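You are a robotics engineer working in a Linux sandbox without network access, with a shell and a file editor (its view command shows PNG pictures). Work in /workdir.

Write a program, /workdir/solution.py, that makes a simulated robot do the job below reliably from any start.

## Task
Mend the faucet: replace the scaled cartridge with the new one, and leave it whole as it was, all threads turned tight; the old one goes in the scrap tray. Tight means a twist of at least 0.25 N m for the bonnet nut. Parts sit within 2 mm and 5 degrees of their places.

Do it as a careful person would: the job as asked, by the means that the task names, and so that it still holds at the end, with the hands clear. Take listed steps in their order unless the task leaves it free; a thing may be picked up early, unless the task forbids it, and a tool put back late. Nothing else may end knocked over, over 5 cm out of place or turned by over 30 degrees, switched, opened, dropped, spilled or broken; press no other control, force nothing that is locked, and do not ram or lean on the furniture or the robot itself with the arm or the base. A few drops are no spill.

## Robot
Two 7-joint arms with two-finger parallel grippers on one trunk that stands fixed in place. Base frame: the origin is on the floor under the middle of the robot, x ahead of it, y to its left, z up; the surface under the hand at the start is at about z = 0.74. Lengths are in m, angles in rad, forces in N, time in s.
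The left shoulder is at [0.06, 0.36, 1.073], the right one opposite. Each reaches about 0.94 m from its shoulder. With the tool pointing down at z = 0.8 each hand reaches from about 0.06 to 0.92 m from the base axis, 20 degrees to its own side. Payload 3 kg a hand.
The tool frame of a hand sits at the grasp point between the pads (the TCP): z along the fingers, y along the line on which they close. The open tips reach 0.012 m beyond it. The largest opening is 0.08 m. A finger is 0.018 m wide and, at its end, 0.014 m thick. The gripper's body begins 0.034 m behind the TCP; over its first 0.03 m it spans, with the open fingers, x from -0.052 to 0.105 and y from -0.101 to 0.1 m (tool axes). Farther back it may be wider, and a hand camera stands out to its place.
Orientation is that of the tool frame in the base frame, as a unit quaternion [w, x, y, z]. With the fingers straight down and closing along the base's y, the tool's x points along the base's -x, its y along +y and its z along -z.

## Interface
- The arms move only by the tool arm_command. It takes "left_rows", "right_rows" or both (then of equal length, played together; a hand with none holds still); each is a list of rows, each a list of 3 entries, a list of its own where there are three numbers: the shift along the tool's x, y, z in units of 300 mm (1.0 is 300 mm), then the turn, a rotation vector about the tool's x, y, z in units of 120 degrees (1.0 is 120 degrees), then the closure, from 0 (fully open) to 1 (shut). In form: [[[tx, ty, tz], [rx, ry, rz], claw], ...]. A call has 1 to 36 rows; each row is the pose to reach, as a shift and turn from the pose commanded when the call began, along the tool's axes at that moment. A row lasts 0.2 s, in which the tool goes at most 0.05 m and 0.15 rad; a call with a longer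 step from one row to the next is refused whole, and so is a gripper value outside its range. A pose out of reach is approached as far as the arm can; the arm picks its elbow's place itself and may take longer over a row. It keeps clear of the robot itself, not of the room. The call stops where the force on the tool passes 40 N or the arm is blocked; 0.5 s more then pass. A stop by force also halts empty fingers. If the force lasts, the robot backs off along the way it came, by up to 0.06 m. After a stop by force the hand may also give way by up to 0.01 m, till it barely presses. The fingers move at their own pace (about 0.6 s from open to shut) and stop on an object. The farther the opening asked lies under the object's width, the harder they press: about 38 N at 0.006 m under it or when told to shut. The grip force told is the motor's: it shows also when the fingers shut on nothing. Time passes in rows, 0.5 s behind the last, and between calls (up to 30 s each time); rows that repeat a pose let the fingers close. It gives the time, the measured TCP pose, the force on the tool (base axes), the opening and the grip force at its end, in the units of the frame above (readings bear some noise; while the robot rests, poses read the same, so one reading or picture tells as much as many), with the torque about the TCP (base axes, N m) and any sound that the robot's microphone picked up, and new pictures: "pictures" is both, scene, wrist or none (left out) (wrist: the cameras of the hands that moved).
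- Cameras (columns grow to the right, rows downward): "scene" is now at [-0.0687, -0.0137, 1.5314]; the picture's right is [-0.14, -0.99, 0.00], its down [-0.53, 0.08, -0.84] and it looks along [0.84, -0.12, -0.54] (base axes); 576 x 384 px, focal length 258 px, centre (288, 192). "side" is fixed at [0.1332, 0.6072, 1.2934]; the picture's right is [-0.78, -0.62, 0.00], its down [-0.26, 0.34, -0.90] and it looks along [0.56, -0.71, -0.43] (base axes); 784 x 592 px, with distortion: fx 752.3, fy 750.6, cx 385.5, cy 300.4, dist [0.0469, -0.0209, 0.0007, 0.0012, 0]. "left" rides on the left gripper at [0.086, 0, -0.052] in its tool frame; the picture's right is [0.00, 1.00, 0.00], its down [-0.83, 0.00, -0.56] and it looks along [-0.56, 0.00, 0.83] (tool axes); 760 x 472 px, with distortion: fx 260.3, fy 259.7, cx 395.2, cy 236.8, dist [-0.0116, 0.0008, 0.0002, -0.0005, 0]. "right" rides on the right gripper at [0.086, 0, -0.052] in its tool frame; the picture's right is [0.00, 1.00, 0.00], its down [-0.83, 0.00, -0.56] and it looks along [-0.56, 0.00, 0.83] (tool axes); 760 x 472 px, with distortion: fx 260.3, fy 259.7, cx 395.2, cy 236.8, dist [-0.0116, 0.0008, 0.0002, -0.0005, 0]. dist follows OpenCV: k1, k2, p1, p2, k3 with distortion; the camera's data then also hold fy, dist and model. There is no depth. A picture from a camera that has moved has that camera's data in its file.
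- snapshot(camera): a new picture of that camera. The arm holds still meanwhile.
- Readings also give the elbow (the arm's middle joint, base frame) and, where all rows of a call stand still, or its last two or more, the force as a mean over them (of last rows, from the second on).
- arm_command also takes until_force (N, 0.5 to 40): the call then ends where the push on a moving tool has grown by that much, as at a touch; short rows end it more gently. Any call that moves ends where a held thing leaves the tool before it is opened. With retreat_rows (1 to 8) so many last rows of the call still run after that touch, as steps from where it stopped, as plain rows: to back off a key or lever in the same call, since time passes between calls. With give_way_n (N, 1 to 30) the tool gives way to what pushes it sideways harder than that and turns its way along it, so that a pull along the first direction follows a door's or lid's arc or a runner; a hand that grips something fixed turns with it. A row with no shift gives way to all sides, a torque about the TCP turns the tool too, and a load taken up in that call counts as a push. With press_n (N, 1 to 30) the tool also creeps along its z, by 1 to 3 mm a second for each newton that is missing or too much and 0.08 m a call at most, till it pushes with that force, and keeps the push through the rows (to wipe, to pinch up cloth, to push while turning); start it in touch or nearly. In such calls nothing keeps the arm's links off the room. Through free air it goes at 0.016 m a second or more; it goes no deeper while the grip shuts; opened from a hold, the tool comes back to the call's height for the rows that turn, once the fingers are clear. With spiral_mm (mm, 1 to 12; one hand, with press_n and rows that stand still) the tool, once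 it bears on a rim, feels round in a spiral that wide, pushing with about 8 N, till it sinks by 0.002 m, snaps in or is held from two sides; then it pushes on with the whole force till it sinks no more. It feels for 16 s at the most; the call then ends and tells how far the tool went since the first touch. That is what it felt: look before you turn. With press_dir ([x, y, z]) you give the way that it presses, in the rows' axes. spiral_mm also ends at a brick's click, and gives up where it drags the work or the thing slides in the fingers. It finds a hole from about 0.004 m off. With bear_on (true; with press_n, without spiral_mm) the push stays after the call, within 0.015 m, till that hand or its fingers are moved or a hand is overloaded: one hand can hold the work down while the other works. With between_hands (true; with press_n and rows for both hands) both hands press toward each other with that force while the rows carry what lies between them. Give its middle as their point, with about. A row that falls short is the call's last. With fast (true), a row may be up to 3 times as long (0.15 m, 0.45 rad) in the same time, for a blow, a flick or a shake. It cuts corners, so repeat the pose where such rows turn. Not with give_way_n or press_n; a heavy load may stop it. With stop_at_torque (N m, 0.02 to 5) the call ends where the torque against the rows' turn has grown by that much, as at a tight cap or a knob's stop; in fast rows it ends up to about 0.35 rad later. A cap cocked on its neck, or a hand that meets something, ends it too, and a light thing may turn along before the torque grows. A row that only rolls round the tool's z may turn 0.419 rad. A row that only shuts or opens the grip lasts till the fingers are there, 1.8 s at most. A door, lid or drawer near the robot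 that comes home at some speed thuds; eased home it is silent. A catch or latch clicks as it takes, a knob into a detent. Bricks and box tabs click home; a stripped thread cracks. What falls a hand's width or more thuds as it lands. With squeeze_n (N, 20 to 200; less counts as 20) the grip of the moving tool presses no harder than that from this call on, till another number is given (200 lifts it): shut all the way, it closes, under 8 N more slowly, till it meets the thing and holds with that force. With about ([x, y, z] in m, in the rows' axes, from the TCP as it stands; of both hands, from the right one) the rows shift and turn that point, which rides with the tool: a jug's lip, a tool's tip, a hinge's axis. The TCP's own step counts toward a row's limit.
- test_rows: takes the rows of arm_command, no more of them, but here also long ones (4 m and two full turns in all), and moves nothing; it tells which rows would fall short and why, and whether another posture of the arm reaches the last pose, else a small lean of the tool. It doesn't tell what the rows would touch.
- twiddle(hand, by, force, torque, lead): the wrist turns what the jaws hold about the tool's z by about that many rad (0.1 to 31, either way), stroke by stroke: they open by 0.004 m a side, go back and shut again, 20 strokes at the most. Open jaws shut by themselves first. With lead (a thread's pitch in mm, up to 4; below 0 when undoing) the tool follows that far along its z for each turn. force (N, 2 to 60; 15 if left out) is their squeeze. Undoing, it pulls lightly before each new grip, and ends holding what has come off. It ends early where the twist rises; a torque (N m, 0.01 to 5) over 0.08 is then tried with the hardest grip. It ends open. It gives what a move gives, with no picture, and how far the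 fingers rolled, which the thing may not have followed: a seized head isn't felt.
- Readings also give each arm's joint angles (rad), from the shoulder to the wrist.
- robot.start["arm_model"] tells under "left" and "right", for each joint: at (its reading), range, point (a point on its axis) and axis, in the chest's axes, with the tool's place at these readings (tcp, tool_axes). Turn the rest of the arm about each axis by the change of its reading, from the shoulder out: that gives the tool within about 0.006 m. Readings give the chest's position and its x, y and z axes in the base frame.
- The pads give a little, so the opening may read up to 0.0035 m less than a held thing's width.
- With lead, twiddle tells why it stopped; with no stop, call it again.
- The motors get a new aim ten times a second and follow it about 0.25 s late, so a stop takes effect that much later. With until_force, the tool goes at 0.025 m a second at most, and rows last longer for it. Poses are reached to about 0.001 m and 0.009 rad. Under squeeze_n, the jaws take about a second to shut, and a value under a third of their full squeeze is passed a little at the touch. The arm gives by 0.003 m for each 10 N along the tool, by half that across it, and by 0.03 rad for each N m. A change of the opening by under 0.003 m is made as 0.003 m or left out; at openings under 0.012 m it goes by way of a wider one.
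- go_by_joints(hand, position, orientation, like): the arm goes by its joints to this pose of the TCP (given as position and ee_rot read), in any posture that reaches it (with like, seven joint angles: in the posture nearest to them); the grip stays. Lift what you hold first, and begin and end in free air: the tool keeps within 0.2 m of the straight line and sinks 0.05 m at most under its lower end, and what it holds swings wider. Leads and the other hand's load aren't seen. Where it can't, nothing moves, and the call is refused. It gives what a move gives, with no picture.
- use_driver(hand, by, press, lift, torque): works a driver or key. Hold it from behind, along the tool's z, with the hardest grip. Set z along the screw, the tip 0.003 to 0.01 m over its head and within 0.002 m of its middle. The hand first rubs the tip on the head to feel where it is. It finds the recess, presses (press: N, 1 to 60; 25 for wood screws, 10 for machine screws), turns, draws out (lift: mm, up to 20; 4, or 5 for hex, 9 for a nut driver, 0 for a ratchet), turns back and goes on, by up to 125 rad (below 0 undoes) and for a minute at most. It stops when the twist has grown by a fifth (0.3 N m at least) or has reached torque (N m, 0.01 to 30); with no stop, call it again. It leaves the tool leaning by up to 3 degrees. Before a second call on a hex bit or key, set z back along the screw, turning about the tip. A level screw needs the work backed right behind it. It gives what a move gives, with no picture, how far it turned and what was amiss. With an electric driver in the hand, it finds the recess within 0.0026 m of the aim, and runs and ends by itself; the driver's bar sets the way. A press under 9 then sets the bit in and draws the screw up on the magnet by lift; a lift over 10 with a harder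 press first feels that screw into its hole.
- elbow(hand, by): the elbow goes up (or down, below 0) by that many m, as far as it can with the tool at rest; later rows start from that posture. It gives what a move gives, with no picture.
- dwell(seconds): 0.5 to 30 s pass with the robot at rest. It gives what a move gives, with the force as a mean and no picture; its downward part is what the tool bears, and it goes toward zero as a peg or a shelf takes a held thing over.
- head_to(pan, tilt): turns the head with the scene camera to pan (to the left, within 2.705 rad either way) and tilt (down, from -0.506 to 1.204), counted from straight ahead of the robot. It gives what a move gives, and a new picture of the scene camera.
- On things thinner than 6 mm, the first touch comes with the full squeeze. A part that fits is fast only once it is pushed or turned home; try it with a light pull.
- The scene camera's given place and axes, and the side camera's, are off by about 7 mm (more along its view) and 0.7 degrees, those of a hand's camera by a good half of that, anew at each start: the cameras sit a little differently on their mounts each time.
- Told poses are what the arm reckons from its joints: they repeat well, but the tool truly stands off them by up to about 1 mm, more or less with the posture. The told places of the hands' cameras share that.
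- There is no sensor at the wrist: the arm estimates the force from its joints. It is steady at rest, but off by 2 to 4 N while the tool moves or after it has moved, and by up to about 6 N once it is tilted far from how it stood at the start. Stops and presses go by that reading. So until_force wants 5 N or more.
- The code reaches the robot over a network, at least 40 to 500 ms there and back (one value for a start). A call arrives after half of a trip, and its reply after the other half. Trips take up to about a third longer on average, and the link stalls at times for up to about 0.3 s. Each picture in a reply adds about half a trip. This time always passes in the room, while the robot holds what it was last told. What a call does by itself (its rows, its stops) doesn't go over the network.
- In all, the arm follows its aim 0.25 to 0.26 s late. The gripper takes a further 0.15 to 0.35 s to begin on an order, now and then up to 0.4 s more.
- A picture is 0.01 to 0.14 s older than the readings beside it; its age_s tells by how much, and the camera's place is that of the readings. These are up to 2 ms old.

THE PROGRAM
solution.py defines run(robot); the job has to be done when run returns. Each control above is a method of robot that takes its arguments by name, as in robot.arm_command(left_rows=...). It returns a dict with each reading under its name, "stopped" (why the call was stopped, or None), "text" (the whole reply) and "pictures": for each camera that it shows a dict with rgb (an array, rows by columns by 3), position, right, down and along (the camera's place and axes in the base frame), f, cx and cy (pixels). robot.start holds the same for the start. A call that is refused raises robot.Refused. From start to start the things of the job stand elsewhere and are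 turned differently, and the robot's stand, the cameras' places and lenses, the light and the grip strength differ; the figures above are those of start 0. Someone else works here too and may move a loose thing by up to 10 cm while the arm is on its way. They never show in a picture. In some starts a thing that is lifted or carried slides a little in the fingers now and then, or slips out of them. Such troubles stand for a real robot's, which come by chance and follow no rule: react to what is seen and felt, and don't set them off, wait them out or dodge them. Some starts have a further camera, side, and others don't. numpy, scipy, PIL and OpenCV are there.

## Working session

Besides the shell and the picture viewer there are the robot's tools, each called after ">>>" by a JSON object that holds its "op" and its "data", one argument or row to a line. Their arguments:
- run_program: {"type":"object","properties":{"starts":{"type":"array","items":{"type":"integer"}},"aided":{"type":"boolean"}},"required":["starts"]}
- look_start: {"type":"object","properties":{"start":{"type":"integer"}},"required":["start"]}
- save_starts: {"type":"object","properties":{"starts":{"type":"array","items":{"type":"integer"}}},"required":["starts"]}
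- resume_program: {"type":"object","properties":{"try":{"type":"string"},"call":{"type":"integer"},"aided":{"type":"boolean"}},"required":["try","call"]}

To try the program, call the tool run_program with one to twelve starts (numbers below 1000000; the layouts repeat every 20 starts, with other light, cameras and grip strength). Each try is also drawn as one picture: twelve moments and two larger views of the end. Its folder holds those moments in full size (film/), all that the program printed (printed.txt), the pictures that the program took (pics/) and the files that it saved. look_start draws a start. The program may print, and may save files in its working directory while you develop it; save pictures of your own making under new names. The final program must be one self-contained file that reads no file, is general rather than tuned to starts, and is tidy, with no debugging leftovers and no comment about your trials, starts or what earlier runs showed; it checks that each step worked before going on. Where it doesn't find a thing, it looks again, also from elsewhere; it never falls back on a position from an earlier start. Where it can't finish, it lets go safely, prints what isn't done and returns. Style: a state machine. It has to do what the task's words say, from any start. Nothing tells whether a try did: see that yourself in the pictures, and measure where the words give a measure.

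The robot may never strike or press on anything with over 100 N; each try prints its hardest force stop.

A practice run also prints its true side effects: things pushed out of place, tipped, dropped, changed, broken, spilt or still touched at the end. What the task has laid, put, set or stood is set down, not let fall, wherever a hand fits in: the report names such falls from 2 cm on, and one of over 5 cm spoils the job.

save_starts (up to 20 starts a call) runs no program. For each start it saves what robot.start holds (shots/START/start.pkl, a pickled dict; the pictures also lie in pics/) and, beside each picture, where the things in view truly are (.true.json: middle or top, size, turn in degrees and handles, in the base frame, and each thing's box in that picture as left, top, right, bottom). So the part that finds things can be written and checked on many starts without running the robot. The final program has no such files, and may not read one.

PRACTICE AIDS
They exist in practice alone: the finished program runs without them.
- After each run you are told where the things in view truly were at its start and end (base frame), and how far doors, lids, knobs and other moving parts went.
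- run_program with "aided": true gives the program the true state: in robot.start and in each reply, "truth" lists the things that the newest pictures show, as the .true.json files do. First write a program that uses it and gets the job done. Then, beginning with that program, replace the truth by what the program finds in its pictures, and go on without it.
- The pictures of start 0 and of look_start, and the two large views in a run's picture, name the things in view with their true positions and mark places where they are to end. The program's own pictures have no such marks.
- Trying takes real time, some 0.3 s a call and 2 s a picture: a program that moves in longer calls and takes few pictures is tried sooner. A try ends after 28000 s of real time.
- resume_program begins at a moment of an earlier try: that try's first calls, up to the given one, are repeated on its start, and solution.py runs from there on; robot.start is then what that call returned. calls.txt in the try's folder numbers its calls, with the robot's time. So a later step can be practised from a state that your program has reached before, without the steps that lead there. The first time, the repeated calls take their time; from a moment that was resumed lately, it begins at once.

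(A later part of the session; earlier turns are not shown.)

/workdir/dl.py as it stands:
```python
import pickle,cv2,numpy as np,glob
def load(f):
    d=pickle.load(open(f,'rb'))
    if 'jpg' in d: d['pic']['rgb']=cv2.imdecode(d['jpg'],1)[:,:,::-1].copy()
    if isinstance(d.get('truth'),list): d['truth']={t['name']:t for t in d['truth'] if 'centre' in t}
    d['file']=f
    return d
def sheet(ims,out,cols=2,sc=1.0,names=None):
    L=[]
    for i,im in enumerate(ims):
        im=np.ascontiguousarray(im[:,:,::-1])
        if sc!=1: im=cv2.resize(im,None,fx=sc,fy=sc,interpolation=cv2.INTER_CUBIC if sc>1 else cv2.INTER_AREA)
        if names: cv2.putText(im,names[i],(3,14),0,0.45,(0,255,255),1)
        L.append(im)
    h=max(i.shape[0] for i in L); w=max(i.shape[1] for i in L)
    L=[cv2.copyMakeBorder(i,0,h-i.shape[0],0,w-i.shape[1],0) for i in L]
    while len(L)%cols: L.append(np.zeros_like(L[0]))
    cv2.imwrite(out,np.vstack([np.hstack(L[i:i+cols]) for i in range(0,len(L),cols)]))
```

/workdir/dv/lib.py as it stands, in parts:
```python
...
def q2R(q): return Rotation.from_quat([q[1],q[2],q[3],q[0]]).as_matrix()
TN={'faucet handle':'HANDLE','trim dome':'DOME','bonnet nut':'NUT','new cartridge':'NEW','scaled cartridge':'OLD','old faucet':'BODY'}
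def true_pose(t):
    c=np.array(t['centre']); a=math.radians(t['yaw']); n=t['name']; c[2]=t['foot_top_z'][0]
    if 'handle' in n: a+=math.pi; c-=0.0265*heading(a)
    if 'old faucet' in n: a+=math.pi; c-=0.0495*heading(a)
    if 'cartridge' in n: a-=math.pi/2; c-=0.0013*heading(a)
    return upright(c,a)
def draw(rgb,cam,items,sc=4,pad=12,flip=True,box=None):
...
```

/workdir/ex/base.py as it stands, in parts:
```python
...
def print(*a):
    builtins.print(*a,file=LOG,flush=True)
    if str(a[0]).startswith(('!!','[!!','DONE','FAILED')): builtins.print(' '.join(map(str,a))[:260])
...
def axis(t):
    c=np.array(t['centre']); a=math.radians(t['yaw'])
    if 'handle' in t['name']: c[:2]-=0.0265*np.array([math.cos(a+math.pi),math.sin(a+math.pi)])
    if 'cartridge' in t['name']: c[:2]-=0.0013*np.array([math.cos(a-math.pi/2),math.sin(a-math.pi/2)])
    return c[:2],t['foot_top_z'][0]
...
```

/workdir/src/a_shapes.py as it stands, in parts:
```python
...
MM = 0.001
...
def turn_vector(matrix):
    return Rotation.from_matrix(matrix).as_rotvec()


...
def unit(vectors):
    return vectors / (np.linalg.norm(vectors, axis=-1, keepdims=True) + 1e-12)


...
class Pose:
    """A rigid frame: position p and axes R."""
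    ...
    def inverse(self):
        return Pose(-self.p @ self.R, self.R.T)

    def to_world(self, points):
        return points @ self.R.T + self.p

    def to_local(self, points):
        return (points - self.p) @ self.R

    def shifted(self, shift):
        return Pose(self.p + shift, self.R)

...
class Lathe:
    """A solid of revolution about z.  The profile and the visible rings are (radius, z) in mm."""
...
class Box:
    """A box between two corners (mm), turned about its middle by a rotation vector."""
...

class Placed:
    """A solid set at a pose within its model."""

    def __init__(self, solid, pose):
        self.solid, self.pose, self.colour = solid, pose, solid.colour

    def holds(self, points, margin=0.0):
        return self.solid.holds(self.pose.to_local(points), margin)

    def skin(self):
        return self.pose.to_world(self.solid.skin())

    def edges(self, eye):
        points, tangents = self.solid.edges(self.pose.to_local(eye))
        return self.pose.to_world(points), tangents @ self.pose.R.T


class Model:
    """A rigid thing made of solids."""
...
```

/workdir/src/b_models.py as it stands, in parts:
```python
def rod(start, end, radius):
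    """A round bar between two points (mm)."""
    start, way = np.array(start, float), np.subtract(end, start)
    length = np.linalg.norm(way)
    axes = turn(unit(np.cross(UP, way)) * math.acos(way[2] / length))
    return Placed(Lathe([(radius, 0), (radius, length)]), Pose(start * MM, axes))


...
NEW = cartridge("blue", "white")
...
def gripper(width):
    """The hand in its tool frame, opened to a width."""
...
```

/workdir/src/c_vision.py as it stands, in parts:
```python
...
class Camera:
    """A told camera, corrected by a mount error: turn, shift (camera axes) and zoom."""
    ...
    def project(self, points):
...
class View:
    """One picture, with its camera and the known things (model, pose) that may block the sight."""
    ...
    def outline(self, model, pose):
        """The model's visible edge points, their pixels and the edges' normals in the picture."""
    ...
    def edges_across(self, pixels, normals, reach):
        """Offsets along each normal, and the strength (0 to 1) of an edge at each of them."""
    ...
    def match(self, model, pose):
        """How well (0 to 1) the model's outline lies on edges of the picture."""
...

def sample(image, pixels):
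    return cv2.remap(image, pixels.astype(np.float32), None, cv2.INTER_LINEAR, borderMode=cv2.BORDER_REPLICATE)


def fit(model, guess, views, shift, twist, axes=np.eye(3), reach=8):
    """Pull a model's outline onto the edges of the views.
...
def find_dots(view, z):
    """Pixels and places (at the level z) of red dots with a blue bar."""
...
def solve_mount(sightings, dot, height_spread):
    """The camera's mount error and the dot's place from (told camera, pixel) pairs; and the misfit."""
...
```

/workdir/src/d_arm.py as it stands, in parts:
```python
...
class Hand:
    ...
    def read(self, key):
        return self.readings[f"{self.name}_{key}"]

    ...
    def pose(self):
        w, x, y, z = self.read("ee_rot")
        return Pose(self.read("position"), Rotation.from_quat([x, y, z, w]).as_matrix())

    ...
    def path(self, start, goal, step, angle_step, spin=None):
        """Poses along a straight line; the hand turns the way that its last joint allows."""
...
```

```bash
cd /workdir && head -12 runs/020_start11/log.txt | cut -c1-220; grep -h '^err' runs/020_start11/log.txt | head -24 | cut -c1-100; cat > dv/o2.py <<'E'
exec(open('dv/lib.py').read())
ims=[]
for r,k,m in [('020_start5',3,[-4.5,6.7,1.8,1,2.3,-.2,7.5]),('020_start11',6,[-2.2,2.1,-15.6,-.3,1,6.1,-7.4]),('020_start1',12,[2.4,1.9,-3.9,1.8,-4.6,-4.1,1.5]),('020_start12',6,[-1.9,-2.1,-3.2,1,.9,-10.6,-3.3])]:
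    d=load(glob.glob(f'runs/{r}/{k:03d}*.pkl')[0]); cam=Camera(d['pic'],np.array(m)/1000); s=d['state']
    T=Pose(s['right_position'],q2R(s['right_ee_rot']))
    g=gripper(s['right_width'])
    for i in (0,3):
        M=Model(g.solids[i]); ims.append(draw(d['pic']['rgb'],cam,[(M,T)],440,pad=22))
sheet(ims,'v/a.png',4)
E
python3 dv/o2.py
```

```text
   c1 t2 l n8  p[0.4496, 0.4201, 1.1001] j7 -0.089 w 0.08 F[0.8, -0.9, -0.6] Tz 0.02  
   c2 t4 r n8  p[0.6323, -0.0487, 1.0629] j7 0.562 w 0.08 F[1.2, 0.2, 1.3] Tz 0.0  
   c3 t6 r n3  p[0.6825, -0.0491, 1.0133] j7 0.543 w 0.08 F[0.6, 0.0, -1.0] Tz 0.08  
err [ 0.5 -0.1  0.3] [0. 2. 0.]
   c4 pic 1 right ['pictures', 'stopped', 'taken', 'text', 'truth']
   c5 t7 r n2  p[0.6824, -0.0493, 0.954] j7 0.553 w 0.08 F[-0.4, 0.4, 1.2] Tz 0.08  
err [ 0.4 -0.3  1. ] [0. 0. 0.]
   c6 pic 2 right 
   c7 t8 r n3  p[0.6819, -0.1184, 0.9729] j7 0.445 w 0.08 F[-1.1, 1.7, 0.1] Tz -0.04  
err [-0.1  0.6 -0.1] [2. 0. 0.]
   c8 pic 3 right 
   c9 t10 r n4  p[0.6823, 0.0205, 0.9723] j7 0.639 w 0.08 F[1.7, -1.0, 1.3] Tz 0.09  
err [ 0.5 -0.1  0.3] [0. 2. 0.]
err [ 0.4 -0.3  1. ] [0. 0. 0.]
err [-0.1  0.6 -0.1] [2. 0. 0.]
err [ 0.3 -0.5 -0.7] [-4.  2. -2.]
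err [-0.3  0.5  0.3] [2. 2. 0.]
err [ 8.1021 -0.8     2.6732] [ -2.3967 -81.8844  -1.504 ]
err [-0.3336 -0.4     0.0979] [5.456  1.29   4.7181]
err [-0.2     0.2593  0.1257] [-1.2858  3.5236  2.7554]
err [ 0.4    -0.3593  0.2257] [ 1.2858 -3.921   0.7948]
err [-0.2 -0.5  0.2] [ 1.2103  1.5921 -7.0015]
err [-0.1  0.  -0. ] [-1.3636  1.4638  1.4681]
err [-0.1  0.6 -0.4] [-1.9944  0.1414  5.5304]
err [-0.1  0.8 -0.4] [0. 0. 0.]
err [-0.1  0.3 -0.5] [0. 0. 0.]
err [ 0.1  0.  -0.2] [ 0. -2.  0.]
err [-0.1  0.1 -0.1] [-2. -2. -2.]
err [-9.5  8.7 -0.5] [ 0. -2.  0.]
err [43.2021  8.7    15.1732] [  -1.9657 -443.9999    0.4499]
err [-0.2336  0.4    -0.7021] [-2.4829 -4.6631  3.7191]
err [-2.4     2.2593  1.9257] [-38.1449 -25.4735  -5.1637]
err [-0.7     0.1407  1.0257] [-2.6342 -2.7543 -3.5222]
err [0.  0.1 0.5] [5.1612 6.4372 5.4127]
err [-0.3  0.3  0.1] [2.8272 0.1001 1.3592]
err [0.2 0.1 0.4] [ 4.1302 -1.7115 -5.5304]
```

View /workdir/v/a.png

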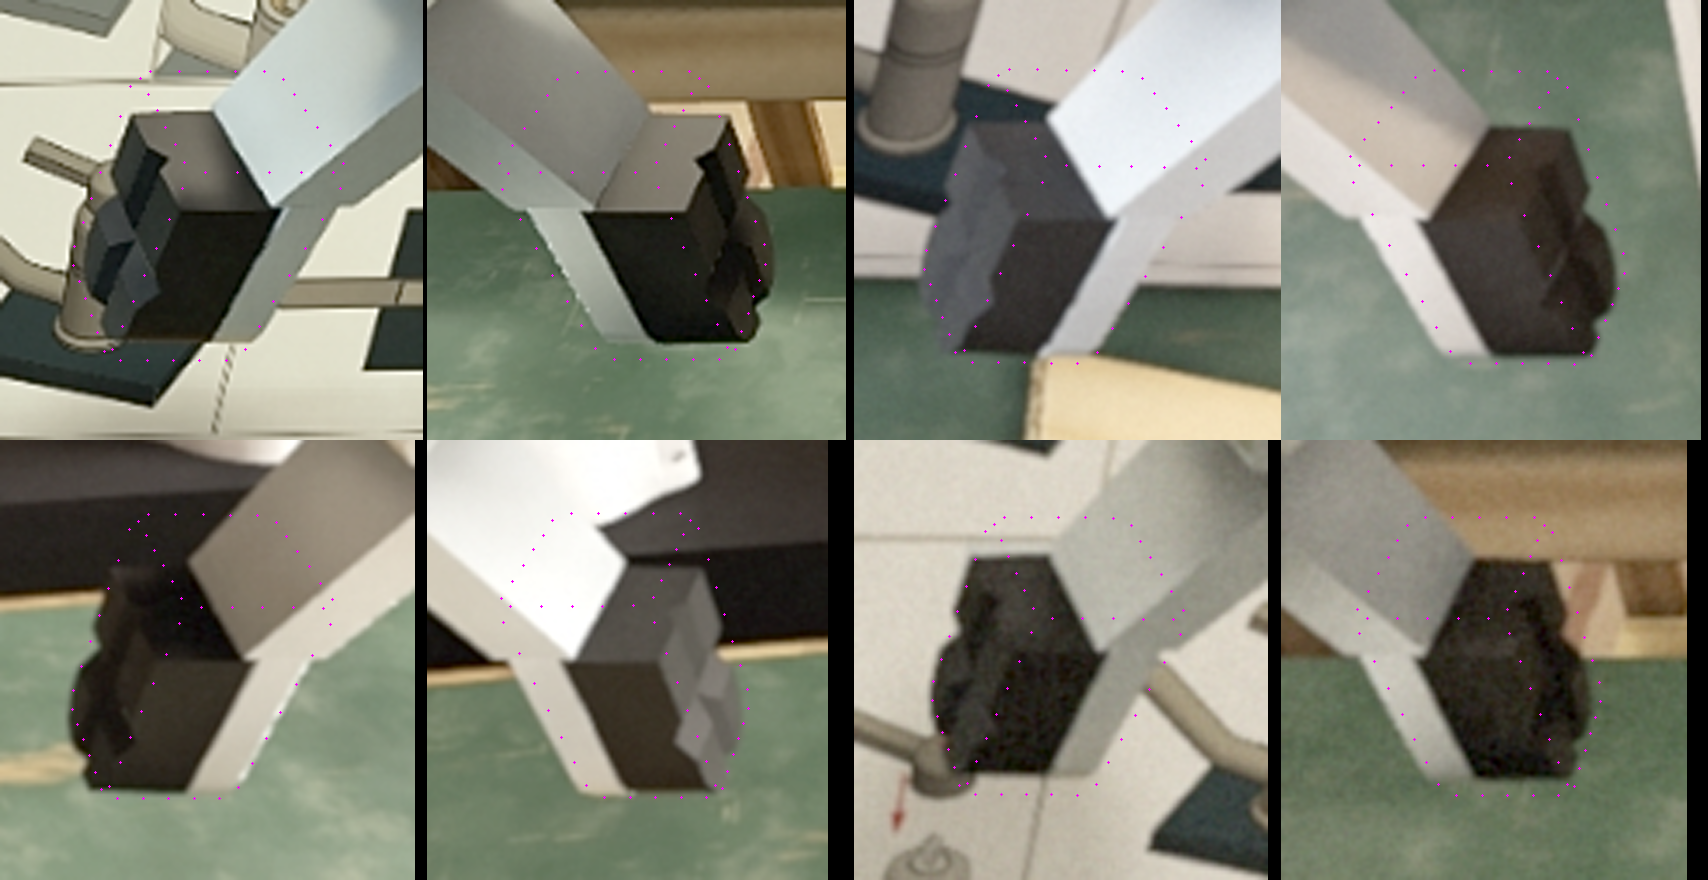

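```bash
cd /workdir && cat > dv/t2.py <<'E'
exec(open('dv/lib.py').read())
s=pickle.load(open('shots/0/start.pkl','rb'))
import json
for h in ('right',):
    A=s['arm_model'][h]
    print({k:(v if k!='joints' else '') for k,v in A.items()} if isinstance(A,dict) else type(A))
    for j in A['joints']: print(j)
E=[];V=[]
for r in ('020_start1','020_start5','020_start11','020_start12'):
  for tag in ('calr','call'):
    P=[];O=[]
    for f in sorted(glob.glob(f'runs/{r}/*{tag}.pkl')):
        d=pickle.load(open(f,'rb')); h=d['hand']; T=Pose(d['state'][h+'_position'],q2R(d['state'][h+'_ee_rot']))
        O.append(T.to_local(d['pic']['position'])); P.append(T)
    O=np.array(O); print(r,tag,1000*O.mean(0),1000*O.std(0)); O-=O.mean(0)
    for i in range(1,len(P)):
        c=lambda T:T.to_world(np.array([.086,0,-.052]))
        E.append(P[i].R@O[i]); V.append(unit(c(P[i])-c(P[i-1])))
print('creep along last motion mm',1000*np.mean((np.array(E)*np.array(V)).sum(1)))
E
python3 dv/t2.py
```

```text
{'at': [-0.00017, -0.35116, 0.08412, 2.23716, 0.02985, 1.25489, 0.06981], 'range': [[-2.86234, 2.86234], [-1.72788, 1.72788], [-2.86234, 2.86234], [0.10472, 3.03687], [-2.86234, 2.86234], [-0.57596, 3.12414], [-3.64774, 2.07694]], 'point': [[0.06, -0.36, 0.0], [0.06, -0.36, 0.0], [-0.0487, -0.36, 0.2967], [0.0285, -0.3531, 0.325], [0.418, -0.3235, 0.284], [0.418, -0.3235, 0.284], [0.5058, -0.3174, 0.177]], 'axis': [[0.0, 0.0, 1.0], [0.0002, 1.0, 0.0], [-0.344, 0.0001, 0.939], [-0.0787, 0.9965, -0.0289], [0.9482, 0.0659, -0.3109], [-0.0695, 0.9976, -0.0005], [-0.0002, -0.0005, -1.0]], 'slides': [False, False, False, False, False, False, False], 'tcp': [0.5057, -0.3175, 0.077], 'tool_axes': [[-1.0, 0.0003, 0.0002], [0.0003, 1.0, -0.0005], [-0.0002, -0.0005, -1.0]]}Traceback (most recent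 call last):
  File "/workdir/dv/t2.py", line 7, in <module>
    for j in A['joints']: print(j)
             ~^^^^^^^^^^
KeyError: 'joints'
```

```bash
cd /workdir && sed -i "/for j in A\['joints'\]/d; /print({k:(v if/d" dv/t2.py && python3 dv/t2.py
```

```text
020_start1 calr [ 86.74  -0.11 -51.76] [0.4  0.5  0.31]
020_start1 call [ 86.28   0.04 -51.92] [0.42 0.26 0.61]
020_start5 calr [ 86.75  -0.29 -51.86] [0.37 0.51 0.31]
020_start5 call [ 86.45  -0.04 -51.92] [0.16 0.16 0.35]
020_start11 calr [ 86.79   0.34 -51.79] [0.41 0.46 0.36]
020_start11 call [ 86.39  -0.05 -51.85] [0.23 0.28 0.37]
020_start12 calr [ 85.45   0.35 -50.67] [0.27 0.47 0.35]
020_start12 call [ 86.43   0.   -51.97] [0.2  0.26 0.15]
creep along last motion mm 0.022356603123514045
```

```bash
cd /workdir && python3 - <<'E'
s=open('src/a_shapes.py').read()
s=s.replace('''class Placed:''','''class Wire:
    """Straight lines that show in a picture, given by their ends (mm)."""
    colour = None

    def __init__(self, lines):
        ends = np.array(lines, float) * MM
        shares = np.linspace(0.1, 0.9, 9)[:, None, None]
        self.points = (ends[:, 0] * (1 - shares) + ends[:, 1] * shares).reshape(-1, 3)
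        self.tangents = np.tile(unit(ends[:, 1] - ends[:, 0]), (9, 1))

    def holds(self, points, margin=0.0):
        return np.zeros(points.shape[:-1], bool)

    def skin(self):
        return self.points

    def edges(self, eye):
        return self.points, self.tangents


class Placed:''')
open('src/a_shapes.py','w').write(s)
E
cat > dv/fing.py <<'E'
exec(open('dv/lib.py').read())
from scipy.optimize import minimize
def tips(p):
    yb,zt,zb,xh,yb2,yo=p; L=[]
    for s in (-1,1):
        L+=[[(-xh,s*(40+yb),zt),(xh,s*(40+yb),zt)],[(xh,s*(40+yb),zt),(xh,s*(40+yb2),zb)],[(xh,s*41,zb),(xh,s*(40+yo),zb)],[(-xh,s*41,zt),(-xh,s*(40+yb),zt)],[(xh,s*(40+yo),zt),(xh,s*(40+yo),zb)]]
    return Model(Wire(L))
def toolviews(files,mount):
    D=[load(f) for f in files]; h=D[0]['hand']; A=[]
    for d in D:
        T=Pose(d['state'][h+'_position'],q2R(d['state'][h+'_ee_rot'])); A.append(T.inverse()@Camera(d['pic'],np.zeros(7)).pose)
    p=np.mean([a.p for a in A],0); R=np.mean([a.R for a in A],0)
    return [View(dict(d['pic'],position=p,right=R[:,0],down=R[:,1],along=R[:,2]),mount) for d in D]
def dotcal(files):
    S=[]
    for f in files:
        d=load(f); c=np.array(load(files[0])['truth']['trim dome']['centre']); c[2]=.901
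        v=View(d['pic'],np.zeros(7)); ds=[q for q in find_dots(v,c[2]) if np.linalg.norm(q[1]-c)<.03]
        if ds: S.append((v.told,ds[0][0]))
    return S,c
if __name__=='__main__':
  sets=[sorted(glob.glob(f'{r}/*{t}.pkl')) for r in sorted(glob.glob('runs/020*')) for t in('calr','call')]+[sorted(glob.glob(r+'/*.pkl'))[:6] for r in sorted(glob.glob('runs/015*'))]
  G=[]
  for F in sets:
    S,c=dotcal(F); m,d,e=solve_mount(S,c,0.0005); G.append((F,S,c,m,toolviews(F[:6],m)))
  p=np.array([8.5,-5.5,11,8.75,8.5,13.5]); 
  for it in range(4):
    M=tips(p); Q=[fit(M,Pose(),g[4],[2,2,2],[.3,.3,.3],reach=6) for g in G]
    off=np.mean([q.p for q in Q],0)*1000
    def cost(x): 
        M=tips(x); return -np.mean([v.match(M,q) for g,q in zip(G,Q) for v in g[4][::2]])
    r=minimize(cost,p,method='Powell',options=dict(xtol=.03,ftol=1e-3,maxiter=2,direc=np.eye(6)*.3)); p=r.x
    print(p,r.fun,'mean off',off,'sd',1000*np.std([q.p for q in Q],0))
  for g,q in zip(G,Q): print(g[0][0][5:],1000*q.p,1000*turn_vector(q.R),np.round(np.mean([v.match(M,q) for v in g[4]]),2))
  sheet([draw(g[4][1].told['rgb'],g[4][1].camera,[(M,q)],900,pad=10) for g,q in list(zip(G,Q))[:8]],'v/a.png',2)
E
time python3 dv/fing.py
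```

```text
[ 8.13 -5.77  7.97  9.16  8.3  13.43] -0.7838760428455054 mean off [1.37 0.19 0.65] sd [0.9  0.36 0.63]
[ 8.12 -5.81  8.09  9.14  8.28 13.43] -0.8074135260650422 mean off [1.41 0.18 0.63] sd [0.92 0.36 0.65]
[ 8.12 -5.81  8.09  9.15  8.3  13.45] -0.8059463615259598 mean off [1.4  0.18 0.63] sd [0.91 0.36 0.66]
[ 8.12 -5.81  8.08  9.18  8.28 13.45] -0.8065718280074246 mean off [1.38 0.18 0.64] sd [0.91 0.36 0.66]
020_start1/001_calr.pkl [2.57 0.15 1.51] [ 1.99 -1.02 -0.84] 0.85
020_start1/013_call.pkl [0.21 0.14 0.85] [-2.84  1.37 -0.36] 0.79
020_start11/001_calr.pkl [1.18 0.82 1.65] [ 1.24 -0.35 -1.76] 0.85
020_start11/013_call.pkl [0.25 0.57 1.67] [ 4.99 -0.76 -3.55] 0.84
020_start12/001_calr.pkl [0.67 0.82 1.26] [ 2.79  0.72 -1.99] 0.83
020_start12/013_call.pkl [1.2  0.16 0.71] [-2.01 -0.84 -1.13] 0.84
020_start5/001_calr.pkl [ 1.21 -0.42  1.02] [ 0.74 -0.83 -1.  ] 0.84
020_start5/013_call.pkl [0.9  0.13 0.91] [ 0.42 -2.33 -2.65] 0.79
015_start1/001_over.pkl [2.58 0.2  0.09] [-0.78 -1.26  1.05] 0.82
015_start10/001_over.pkl [ 1.61 -0.14  0.84] [-5.8  -0.42  2.25] 0.81
015_start11/001_over.pkl [-0.9  -0.31 -0.  ] [-2.55 -0.27  1.05] 0.35
015_start12/001_over.pkl [1.34 0.5  0.25] [ 0.69  0.39 -1.24] 0.78
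015_start13/001_over.pkl [ 2.19 -0.28 -0.05] [ 2.33 -0.68 -1.15] 0.81
015_start14/001_over.pkl [ 2.67  0.09 -0.63] [-4.02 -1.21  3.15] 0.86
015_start4/001_over.pkl [ 1.88  0.34 -0.31] [ 4.72 -0.93 -2.71] 0.86
015_start5/001_over.pkl [2.12 0.14 0.22] [ 1.12 -0.91 -0.05] 0.87
015_start6/001_over.pkl [ 0.75 -0.13  0.85] [-4.37 -0.58  3.72] 0.85
015_start7/001_over.pkl [ 0.84 -0.03  1.41] [ 0.86 -2.27 -0.69] 0.83
015_start8/001_over.pkl [2.17 0.81 0.5 ] [ 1.41 -1.55 -3.06] 0.83
015_start9/001_over.pkl [ 2.2  -0.02  0.02] [-0.04 -1.49  1.18] 0.84
real	0m19.292s
user	0m17.655s
sys	0m1.425s
```

View /workdir/v/a.png

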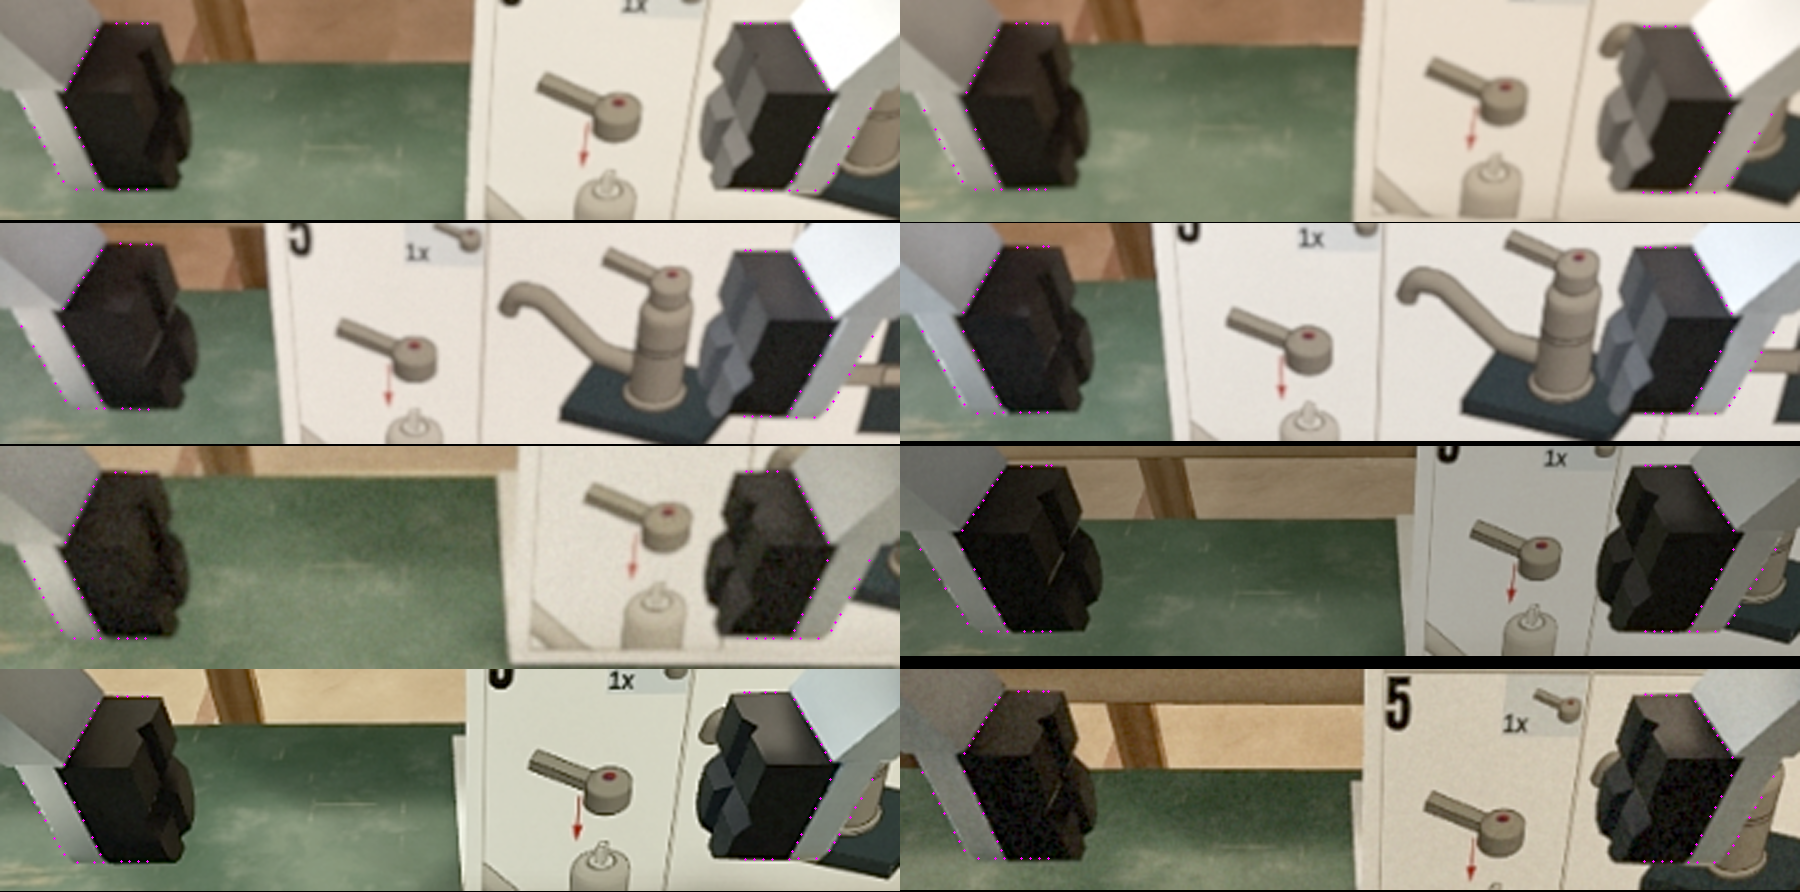

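```bash
cd /workdir && python3 - <<'E'
s=open('src/b_models.py').read()
s+='''
# The edges of the open fingertips as the hand's own camera sees them, in the tool frame.
FINGERTIPS = Model(Wire([[np.multiply(end, (1, side, 1)) for end in line] for side in (-1, 1) for line in (
    ((-8.5, 48.55, -4.6), (9.95, 48.55, -4.6)), ((9.95, 48.55, -4.6), (9.95, 48.7, 9.4)),
    ((9.95, 53.95, -4.6), (9.95, 53.95, 9.4)), ((9.95, 41.5, 9.4), (9.95, 53.95, 9.4)),
    ((-8.5, 41.5, -4.6), (-8.5, 48.55, -4.6)))]))
'''
open('src/b_models.py','w').write(s)
s=open('src/c_vision.py').read()
s=s.replace('''

def sample(image''','''
    def sweep(self, model, pose, shifts):
        """A rough match of the model's outline for each of many small shifts."""
        if "grain" not in self.cache:
            dx, dy = (cv2.Sobel(self.tone, cv2.CV_32F, *order, scale=1 / 8) for order in ((1, 0), (0, 1)))
            xx, yy, xy = (cv2.GaussianBlur(m.sum(2), (0, 0), 0.8) for m in (dx * dx, dy * dy, dx * dy))
            grain = np.dstack([xx - yy, 2 * xy]) / (xx + yy + 0.025 ** 2)[..., None]
            self.cache["grain"] = cv2.GaussianBlur(grain, (0, 0), 0.8)
        points, _, normals = self.outline(model, pose)
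        if len(points) < 25:
            return np.zeros(len(shifts))
        some = np.linspace(0, len(points) - 1, min(120, len(points))).astype(int)
        nx, ny = normals[some].T
        grain = sample(self.cache["grain"], self.camera.project(points[some] + shifts[:, None]))
        return (grain[..., 0] * (nx * nx - ny * ny) + grain[..., 1] * 2 * nx * ny).mean(1)


def lattice(spans, steps):
    """Shifts on a grid about zero; spans and steps in mm, one for each axis."""
    ticks = [np.arange(-(span // step), span // step + 1) * step for span, step in zip(spans, steps)]
    return np.stack(np.meshgrid(*ticks), -1).reshape(-1, 3) * MM


def sample(image''')
open('src/c_vision.py','w').write(s)
E
cat > dv/fing2.py <<'E'
exec(open('dv/fing.py').read().split("if __name__")[0])
def fingercal(V):
    axes=V[0].camera.pose.R; ray=unit(-V[0].camera.pose.p); A=np.c_[Y,np.cross(ray,Y),ray]
    sh=lattice((10,12,26),(0.8,0.8,2))@A.T
    sc=sum(v.sweep(FINGERTIPS,Pose(),sh) for v in V)/len(V)
    q=fit(FINGERTIPS,Pose(sh[sc.argmax()]),V,[2,2,3],[.3,.3,.3],A,reach=4)
    return q,sc.max(),np.mean([v.match(FINGERTIPS,q) for v in V])
if __name__=='__main__':
  sets=[sorted(glob.glob(f'{r}/*{t}.pkl')) for r in sorted(glob.glob('runs/020*')) for t in('calr','call')]+[sorted(glob.glob(r+'/*.pkl'))[:6] for r in sorted(glob.glob('runs/015*'))]
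  for F in sets:
    V=toolviews(F,np.zeros(7)); q,s,m=fingercal(V[:3]); q1=[fingercal([v])[0] for v in V[3:6]]
    cam=V[0].camera.pose; corr=cam.inverse()@q.inverse()@cam; mount=np.r_[turn_vector(corr.R),corr.p,0]
    S,c=dotcal(F)
    def res(x): return np.array([(Camera(t,mount).project(c+x/1000)-u)*Camera(t,mount).pose.to_local(c)[2]/.26 for t,u in S])
    r=least_squares(lambda x:res(x).ravel(),np.zeros(3))
    print(F[0][5:-4],round(s,2),round(m,2),(mount[:6]*1000).round(1),'single',np.round([1000*np.linalg.norm(a.p-q.p) for a in q1],1),'dot',r.x,np.linalg.norm(res(r.x),axis=1).round(1))
E
time python3 dv/fing2.py
```

```text
020_start1/001_calr 0.85 0.86 [ 0.9  0.1 -0.1  2.  -3.3 -4.2] single [0.1 0.1 0.1] dot [-0.99 -0.28  0.47] [0.7 0.3 0.3 0.7 0.5 0.2 0.4 1.1 1.  0.4 1.3]
020_start1/013_call 0.88 0.84 [-0.1 -1.8 -3.7  3.8  0.5 -2.9] single [0.1 0.  0.1] dot [ 0.3  -0.85 -0.97] [0.5 0.1 0.  0.4 0.8 0.7 1.7 0.3 0.4 0.8 0.6 1.1]
020_start11/001_calr 0.83 0.84 [-0.2 -4.  -8.8 -0.   1.3  4.6] single [0.1 0.1 0.1] dot [-0.55 -0.42  0.02] [0.5 0.1 0.7 0.7 0.8 0.5 0.7 0.4 0.1 0.5 1.  1.3]
020_start11/013_call 0.88 0.87 [ 0.2  0.1 -0.6  1.4 -0.7  0.1] single [0.1 0.  0. ] dot [ 0.4  -0.78 -0.25] [1.  1.2 0.6 1.1 0.8 0.5 0.4 0.5 0.6 0.8 0.5 0.7]
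020_start12/001_calr 0.88 0.83 [ -0.    0.4  -0.5   0.2   0.5 -11.5] single [0.1 0.1 0. ] dot [-0.32  0.2  -0.31] [0.6 0.7 0.6 0.5 0.4 0.6 0.8 0.8 0.2 0.4 2.1 0.8]
020_start12/013_call 0.86 0.84 [ 0.4 -1.2 -0.4 -0.6  1.8  9.1] single [0.1 0.  0.1] dot [-0.28 -0.51 -0.47] [0.6 0.2 0.1 0.1 0.2 0.3 0.5 0.2 0.3 0.4 0.3 0.7]
020_start5/001_calr 0.82 0.82 [-0.2  1.9  3.8  2.   2.2  0.6] single [0. 0. 0.] dot [-0.52 -2.01  0.53] [0.8 0.2 0.7 0.4 0.5 0.4 0.5 0.8 0.2 0.6 0.6 0.7]
020_start5/013_call 0.8 0.81 [ 1.6 -2.9 -2.8  1.8 -5.9  3.7] single [0.1 0.1 0.1] dot [-0.11 -0.35 -0.27] [0.5 0.3 0.1 0.2 0.5 0.5 0.8 0.3 0.2 0.3 0.6 0.4]
015_start1/001_over 0.85 0.86 [ 0.9  0.1 -1.1  1.9 -3.2 -4.2] single [0.2 0.2 0.3] dot [-1.26 -0.59  1.23] [0.6 0.8 0.3 0.8 0.6 0.5]
015_start10/001_over 0.81 0.82 [-0.2 -4.8 -7.7 -3.4 -0.1  0.5] single [0.1 0.1 0.1] dot [-0.32  0.11  0.89] [0.4 0.3 0.3 0.2 0.7 0.3]
015_start11/001_over 0.82 0.86 [ 0.  -4.1 -9.1 -0.3  1.   4.4] single [0.1 0.2 0.2] dot [-0.58 -0.75  0.48] [0.9 0.8 0.1 1.3 1.2 0.3]
015_start12/001_over 0.9 0.84 [ -0.4   0.1   0.5   0.3   0.6 -11.8] single [0.1 0.2 0.1] dot [-0.25 -0.05  0.13] [1.5 1.  0.3 0.8 1.  0.9]
015_start13/001_over 0.9 0.86 [  0.1   1.9   4.5   5.4   1.1 -10. ] single [0.1 0.1 0.2] dot [ 0.15 -1.01  0.22] [0.2 0.1 0.1 0.7 0.4 0.6]
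015_start14/001_over 0.83 0.88 [ 0.6 -1.6 -4.4  1.1  2.2  0.2] single [0.1 0.1 0.1] dot [-0.89 -0.46  0.36] [0.9 0.5 0.3 0.5 0.9 0.5]
015_start4/001_over 0.86 0.87 [0.6 2.1 4.4 1.2 2.1 3.3] single [0.1 0.1 0. ] dot [-0.58 -0.96 -0.43] [0.7 0.5 0.1 0.5 0.6 0.1]
015_start5/001_over 0.81 0.86 [0.  2.3 3.6 1.8 2.2 0.4] single [0.1 0.1 0. ] dot [-0.43 -2.5   0.37] [0.9 0.5 0.1 0.2 0.7 0.2]
015_start6/001_over 0.83 0.88 [ 0.3 -2.3 -7.   1.1  1.4  0.9] single [0.1 0.1 0.1] dot [ 0.63 -0.74 -0.36] [0.6 0.5 0.1 0.8 0.7 0.2]
015_start7/001_over 0.84 0.85 [ 1.3  2.   4.5 -0.2 -0.9  1.6] single [0.1 0.1 0.2] dot [ 0.94 -0.98  0.44] [0.4 0.1 0.2 0.5 0.3 0.2]
015_start8/001_over 0.9 0.88 [  0.6  -0.6   2.4  -3.1  -0.7 -11.6] single [0.1 0.3 0.3] dot [ 0.12 -0.16  1.25] [1.  0.4 0.5 0.8 1.  1. ]
015_start9/001_over 0.85 0.87 [ 0.6 -0.1 -1.5  2.9  0.3 -0.2] single [0.1 0.1 0.1] dot [-0.75 -0.14  0.42] [0.7 0.2 0.1 0.3 0.7 0.1]
real	0m21.449s
user	0m19.300s
sys	0m1.144s
```

```bash
cd /workdir
cat > dv/data.py <<'E'
exec(open('dv/fing2.py').read().split("if __name__")[0])
def mounts():
    if os.path.exists('dv/mounts.pkl'): return pickle.load(open('dv/mounts.pkl','rb'))
    out={}
    for r in sorted(glob.glob('runs/015*')):
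        F=sorted(glob.glob(r+'/*.pkl'))
        for h,FF in (('right',F[:6]),('left',[f for f in F[20:] if f.endswith('_over.pkl')])):
            if not FF: continue
            V=toolviews(FF,np.zeros(7)); q,s,m=fingercal(V[:3]); cam=V[0].camera.pose; corr=cam.inverse()@q.inverse()@cam
            out[r,h]=np.r_[turn_vector(corr.R),corr.p,0]
    pickle.dump(out,open('dv/mounts.pkl','wb')); return out
MO=mounts()
def getview(r,k):
    g=glob.glob(f'{r}/{k:03d}_*.pkl')
    if not g: return None,None
    d=load(g[0]); h=d['hand']; s=d['state']
    if (r,h) not in MO: return None,None
    T=Pose(s[h+'_position'],q2R(s[h+'_ee_rot'])); d['tool']=T
    return View(d['pic'],MO[r,h],[(gripper(s[h+'_width']),T)]),d
GOOD=[f'runs/015_start{s}' for s in (1,5,6,7,11,12,13,14)]
E
cat > dv/dims.py <<'E'
exec(open('dv/data.py').read())
from scipy.optimize import minimize
def handle(p):
    r,z0,r1,z1,r2,z2,zt,x1,w,za,zb,ln=p
    return Model(Lathe([(r,0),(r,z0),(r1,z1),(r2,z2),(6,zt)],[(r,0),(6,zt)]),Box((15,-w,za),(x1,w,zb),lean=(0,-ln/20,0)))
def dome(p):
    r,z0,r1,z1,r2,z2,rh,zt,rb=p
    return Model(Lathe([(rb,0),(r,z0),(r1,z1),(r2,z2),(rh,zt)],[(rb,0),(rh,zt)]))
def nut(p):
    r,z0,rh,zt,rb=p
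    return Model(Lathe([(rb,0),(r,z0),(rh,zt)],[(rb,0),(r,z0),(rh,zt)]))
def cart(p):
    r,z0,z1,rc,z2,s,zt,xo,w,za,zb=p
    return Model(Lathe([(r,0),(r,z0),(rc,z1)],[(r,0),(r,z0)]),Lathe([(rc,z1),(rc,z2)],[(rc,z1),(rc,z2)]),Box((-s,-s,z2),(s,s,zt)),Box((16,-w,za),(xo,w,zb)))
def body(p):
    x0,x1,w,h,rf,zf,rb,zg,zb,rn,zn,ri,za,xb,zc,xd,zd,rs=p
    return Model(Box((x0,-w,0),(x1,w,h),step=6),Lathe([(rf,h),(rf,zf),(rb,zg),(rb,zb)],[(rf,h),(rb,zg),(rb,zb)]),Lathe([(rn,zb),(rn,zn)],[(rn,zb),(rn,zn),(ri,zn)]),rod((25,0,za),(xb,0,zc),rs),rod((xb,0,zc),(xd,0,zd),rs))
J={'handle':(handle,[21,17,19,21.5,13,24.7,26,74,7.5,20,26,4],'faucet handle',(3,4,5,7,8,13,61,10,65)),
 'dome':(dome,[28,28,26,34,20,38.5,13.5,39.5,28],'trim dome',(14,20,53,17,57,16)),
 'nut':(nut,[23.7,26,13,27,23.5],'bonnet nut',(26,45,23,48,49,46)),
 'cart':(cart,[17.5,35,37,12,47,4.6,66,21,4,9,30],'new cartridge',(37,38,40,41,2,3)),
 'body':(body,[-70,85,60,18,32,22,27,26,92,21,107,18,56,70,62,150,98,10],'old faucet',(32,41,42,44,28))}
name=sys.argv[1]; build,p,tn,ks=J[name]; p=np.array(p,float)
if len(sys.argv)>2: p=np.array(eval(sys.argv[2]),float)
G=[]
for i,r in enumerate(GOOD):
    for j,k in enumerate(ks):
        if (i+j)%2: continue
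        v,d=getview(r,k)
        if v is None or tn not in d['truth']: continue
        P=true_pose(d['truth'][tn])
        if name=='body':
            for n in('new cartridge','scaled cartridge'):
                if n in d['truth']: v.blockers.append((NEW,true_pose(d['truth'][n])))
        if len(v.outline(build(p),P)[0])>60: G.append((v,P))
print(len(G))
def soft(v,M,q,w):
    _,px,n=v.outline(M,q); o,s=v.edges_across(px,n,3); return (s*np.exp(-o**2/2/w/w)).max(1).mean()
for it,w in enumerate((1.8,1.4,1.0,1.0)):
    M=build(p); Q=[fit(M,P,[v],[1.5,1.5,.7],[.3,.3,1.5],reach=6) for v,P in G]
    D=np.array([q.p-g[1].p for q,g in zip(Q,G)])*1000
    Q=[q.shifted([0,0,-D[:,2].mean()/1000]) for q in Q]
    cost=lambda x:(lambda M:-np.mean([soft(g[0],M,q,w) for g,q in zip(G,Q)]))(build(x))
    c0=cost(p)
    for i in range(len(p)):
        h=0.35*w*(3 if name=='body' and it<2 else 1); e=np.eye(len(p))[i]*h; a,b=cost(p-e),cost(p+e)
        st=np.clip(0.5*(a-b)/max(a+b-2*c0,abs(a-b)/3+1e-4),-1.5,1.5); c=cost(p+st*e)
        if c<c0: p=p+st*e; c0=c
    print(p.round(1).tolist(),round(c0,3),'off',D.mean(0),D.std(0),flush=True)
M=build(p); sheet([draw(g[0].told['rgb'],g[0].camera,[(M,q)],440) for g,q in list(zip(G,Q))[:8]],f'v/{name}.png',4)
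E
python3 dv/data.py; (for n in handle nut body; do python3 dv/dims.py $n; done > /tmp/a.txt 2>&1 &  for n in dome cart; do python3 dv/dims.py $n; done > /tmp/b.txt 2>&1; wait); cat /tmp/a.txt /tmp/b.txt
```

```text
Traceback (most recent call last):
  File "/workdir/dv/dims.py", line 1, in <module>
    exec(open('dv/data.py').read())
    ~~~~^^^^^^^^^^^^^^^^^^^^^^^^^^^
  File "<string>", line 1, in <module>
  File "<string>", line 1
    exec(open('dv/fing.py').read().split("
                                         ^
SyntaxError: unterminated string literal (detected at line 1)
Traceback (most recent call last):
  File "/workdir/dv/dims.py", line 1, in <module>
    exec(open('dv/data.py').read())
    ~~~~^^^^^^^^^^^^^^^^^^^^^^^^^^^
  File "<string>", line 1, in <module>
  File "<string>", line 1
    exec(open('dv/fing.py').read().split("
                                         ^
SyntaxError: unterminated string literal (detected at line 1)
Traceback (most recent call last):
  File "/workdir/dv/dims.py", line 1, in <module>
    exec(open('dv/data.py').read())
    ~~~~^^^^^^^^^^^^^^^^^^^^^^^^^^^
  File "<string>", line 1, in <module>
  File "<string>", line 1
    exec(open('dv/fing.py').read().split("
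                                         ^
SyntaxError: unterminated string literal (detected at line 1)
Traceback (most recent call last):
  File "/workdir/dv/dims.py", line 1, in <module>
    exec(open('dv/data.py').read())
    ~~~~^^^^^^^^^^^^^^^^^^^^^^^^^^^
  File "<string>", line 1, in <module>
  File "<string>", line 1
    exec(open('dv/fing.py').read().split("
                                         ^
SyntaxError: unterminated string literal (detected at line 1)
Traceback (most recent call last):
  File "/workdir/dv/dims.py", line 1, in <module>
    exec(open('dv/data.py').read())
    ~~~~^^^^^^^^^^^^^^^^^^^^^^^^^^^
  File "<string>", line 1, in <module>
  File "<string>", line 1
    exec(open('dv/fing.py').read().split("
                                         ^
SyntaxError: unterminated string literal (detected at line 1)Traceback (most recent call last):
  File "/workdir/dv/data.py", line 1, in <module>
    exec(open('dv/fing2.py').read().split("if __name__")[0])
    ~~~~^^^^^^^^^^^^^^^^^^^^^^^^^^^^^^^^^^^^^^^^^^^^^^^^^^^^
  File "<string>", line 1
    exec(open('dv/fing.py').read().split("
                                         ^
SyntaxError: unterminated string literal (detected at line 1)
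```

```bash
cd /workdir && sed -i '1s/.*/exec(open("dv\/fing2.py").read().split("\\nif __name__")[0])/' dv/data.py && python3 dv/data.py && (export OMP_NUM_THREADS=1; for n in handle nut cart; do python3 dv/dims.py $n; done > /tmp/a.txt 2>&1 &  for n in dome body; do python3 dv/dims.py $n; done > /tmp/b.txt 2>&1; wait); cat /tmp/a.txt /tmp/b.txt; python3 -c "
import cv2,numpy as np
L=[cv2.imread(f'v/{n}.png') for n in ('handle','dome','nut','cart')]
L=[cv2.resize(i[:i.shape[0]//2],(1700,int(i.shape[0]//2*1700/i.shape[1]))) for i in L]
cv2.imwrite('v/a.png',np.vstack(L))"
```

```text
36
[21.0, 17.9, 19.9, 21.5, 13.9, 25.4, 26.1, 73.1, 7.2, 19.9, 25.8, 3.7] -0.751 off [0.05 0.34 0.31] [0.73 0.92 0.4 ]
[21.0, 18.6, 19.9, 21.4, 13.5, 25.4, 26.1, 72.6, 7.2, 19.7, 25.6, 3.9] -0.747 off [ 0.05  0.46 -0.04] [0.69 0.98 0.3 ]
[21.0, 19.1, 20.0, 21.4, 13.5, 25.4, 26.1, 72.1, 7.2, 19.3, 25.5, 4.1] -0.701 off [0.06 0.43 0.04] [0.7  0.96 0.3 ]
[21.0, 19.6, 19.9, 21.4, 13.4, 25.4, 26.1, 72.0, 7.2, 19.3, 25.5, 4.1] -0.705 off [ 0.08  0.43 -0.03] [0.7  0.99 0.31]
24
[24.6, 26.9, 12.1, 27.9, 23.2] -0.759 off [-1.94 -0.31  1.33] [0.64 0.53 0.38]
[24.5, 26.9, 12.4, 27.2, 23.6] -0.79 off [-1.37 -0.04 -0.16] [0.64 0.49 0.42]
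[24.4, 26.8, 12.7, 27.2, 23.7] -0.758 off [-1.11 -0.11 -0.08] [0.56 0.45 0.36]
[24.4, 26.7, 12.6, 27.1, 23.8] -0.765 off [-0.97 -0.14 -0.08] [0.54 0.45 0.36]
24
[17.5, 34.1, 36.1, 12.9, 47.4, 4.5, 65.1, 21.0, 3.9, 9.8, 30.7] -0.679 off [-0.16 -0.18 -0.14] [1.08 1.17 0.33]
[17.4, 34.1, 35.4, 13.0, 46.7, 4.5, 64.9, 20.9, 3.9, 10.5, 31.3] -0.659 off [-0.3   0.03 -0.19] [1.05 1.03 0.33]
[17.4, 34.1, 34.9, 13.0, 46.7, 4.5, 64.9, 20.8, 4.4, 10.9, 31.3] -0.613 off [-0.32 -0.08 -0.08] [1.01 1.02 0.32]
[17.3, 34.1, 34.4, 12.9, 46.7, 4.5, 64.9, 20.3, 4.4, 10.9, 31.2] -0.63 off [-0.35 -0.1  -0.03] [1.01 1.02 0.31]
24
[27.5, 27.8, 26.2, 34.0, 20.4, 38.5, 13.4, 39.2, 28.0] -0.781 off [ 0.3  -0.34 -0.14] [0.6  0.63 0.45]
[27.4, 27.7, 26.2, 34.0, 20.5, 38.5, 13.4, 39.3, 27.9] -0.756 off [ 0.09 -0.32  0.08] [0.56 0.65 0.47]
[27.5, 28.2, 26.3, 34.0, 20.7, 38.5, 13.4, 39.4, 27.8] -0.707 off [-0.04 -0.33  0.11] [0.57 0.64 0.45]
[27.5, 28.2, 26.3, 34.1, 20.7, 38.5, 13.4, 39.4, 27.7] -0.71 off [-0.12 -0.31  0.04] [0.58 0.64 0.43]
20
[-71.7, 85.0, 59.4, 19.1, 32.5, 24.6, 27.0, 28.6, 91.1, 21.0, 107.3, 18.1, 53.4, 72.4, 59.3, 147.4, 100.6, 10.0] -0.708 off [0.28 0.71 0.17] [1.25 1.16 0.28]
[-71.7, 85.0, 59.3, 20.4, 32.6, 24.6, 27.0, 29.4, 91.1, 21.0, 107.6, 18.0, 51.3, 73.4, 58.3, 145.4, 102.6, 10.1] -0.678 off [0.3  0.68 0.3 ] [1.12 1.18 0.29]
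[-71.4, 85.0, 59.2, 20.7, 32.7, 24.8, 27.3, 29.8, 90.7, 21.1, 107.9, 18.0, 50.9, 73.1, 57.9, 145.1, 103.1, 10.6] -0.62 off [0.18 0.59 0.24] [1.09 1.18 0.24]
[-71.1, 85.0, 59.1, 20.7, 32.7, 25.2, 27.3, 30.3, 90.3, 21.2, 107.9, 18.1, 50.4, 73.1, 57.6, 144.6, 103.6, 10.6] -0.63 off [0.22 0.63 0.07] [1.07 1.15 0.27]
```

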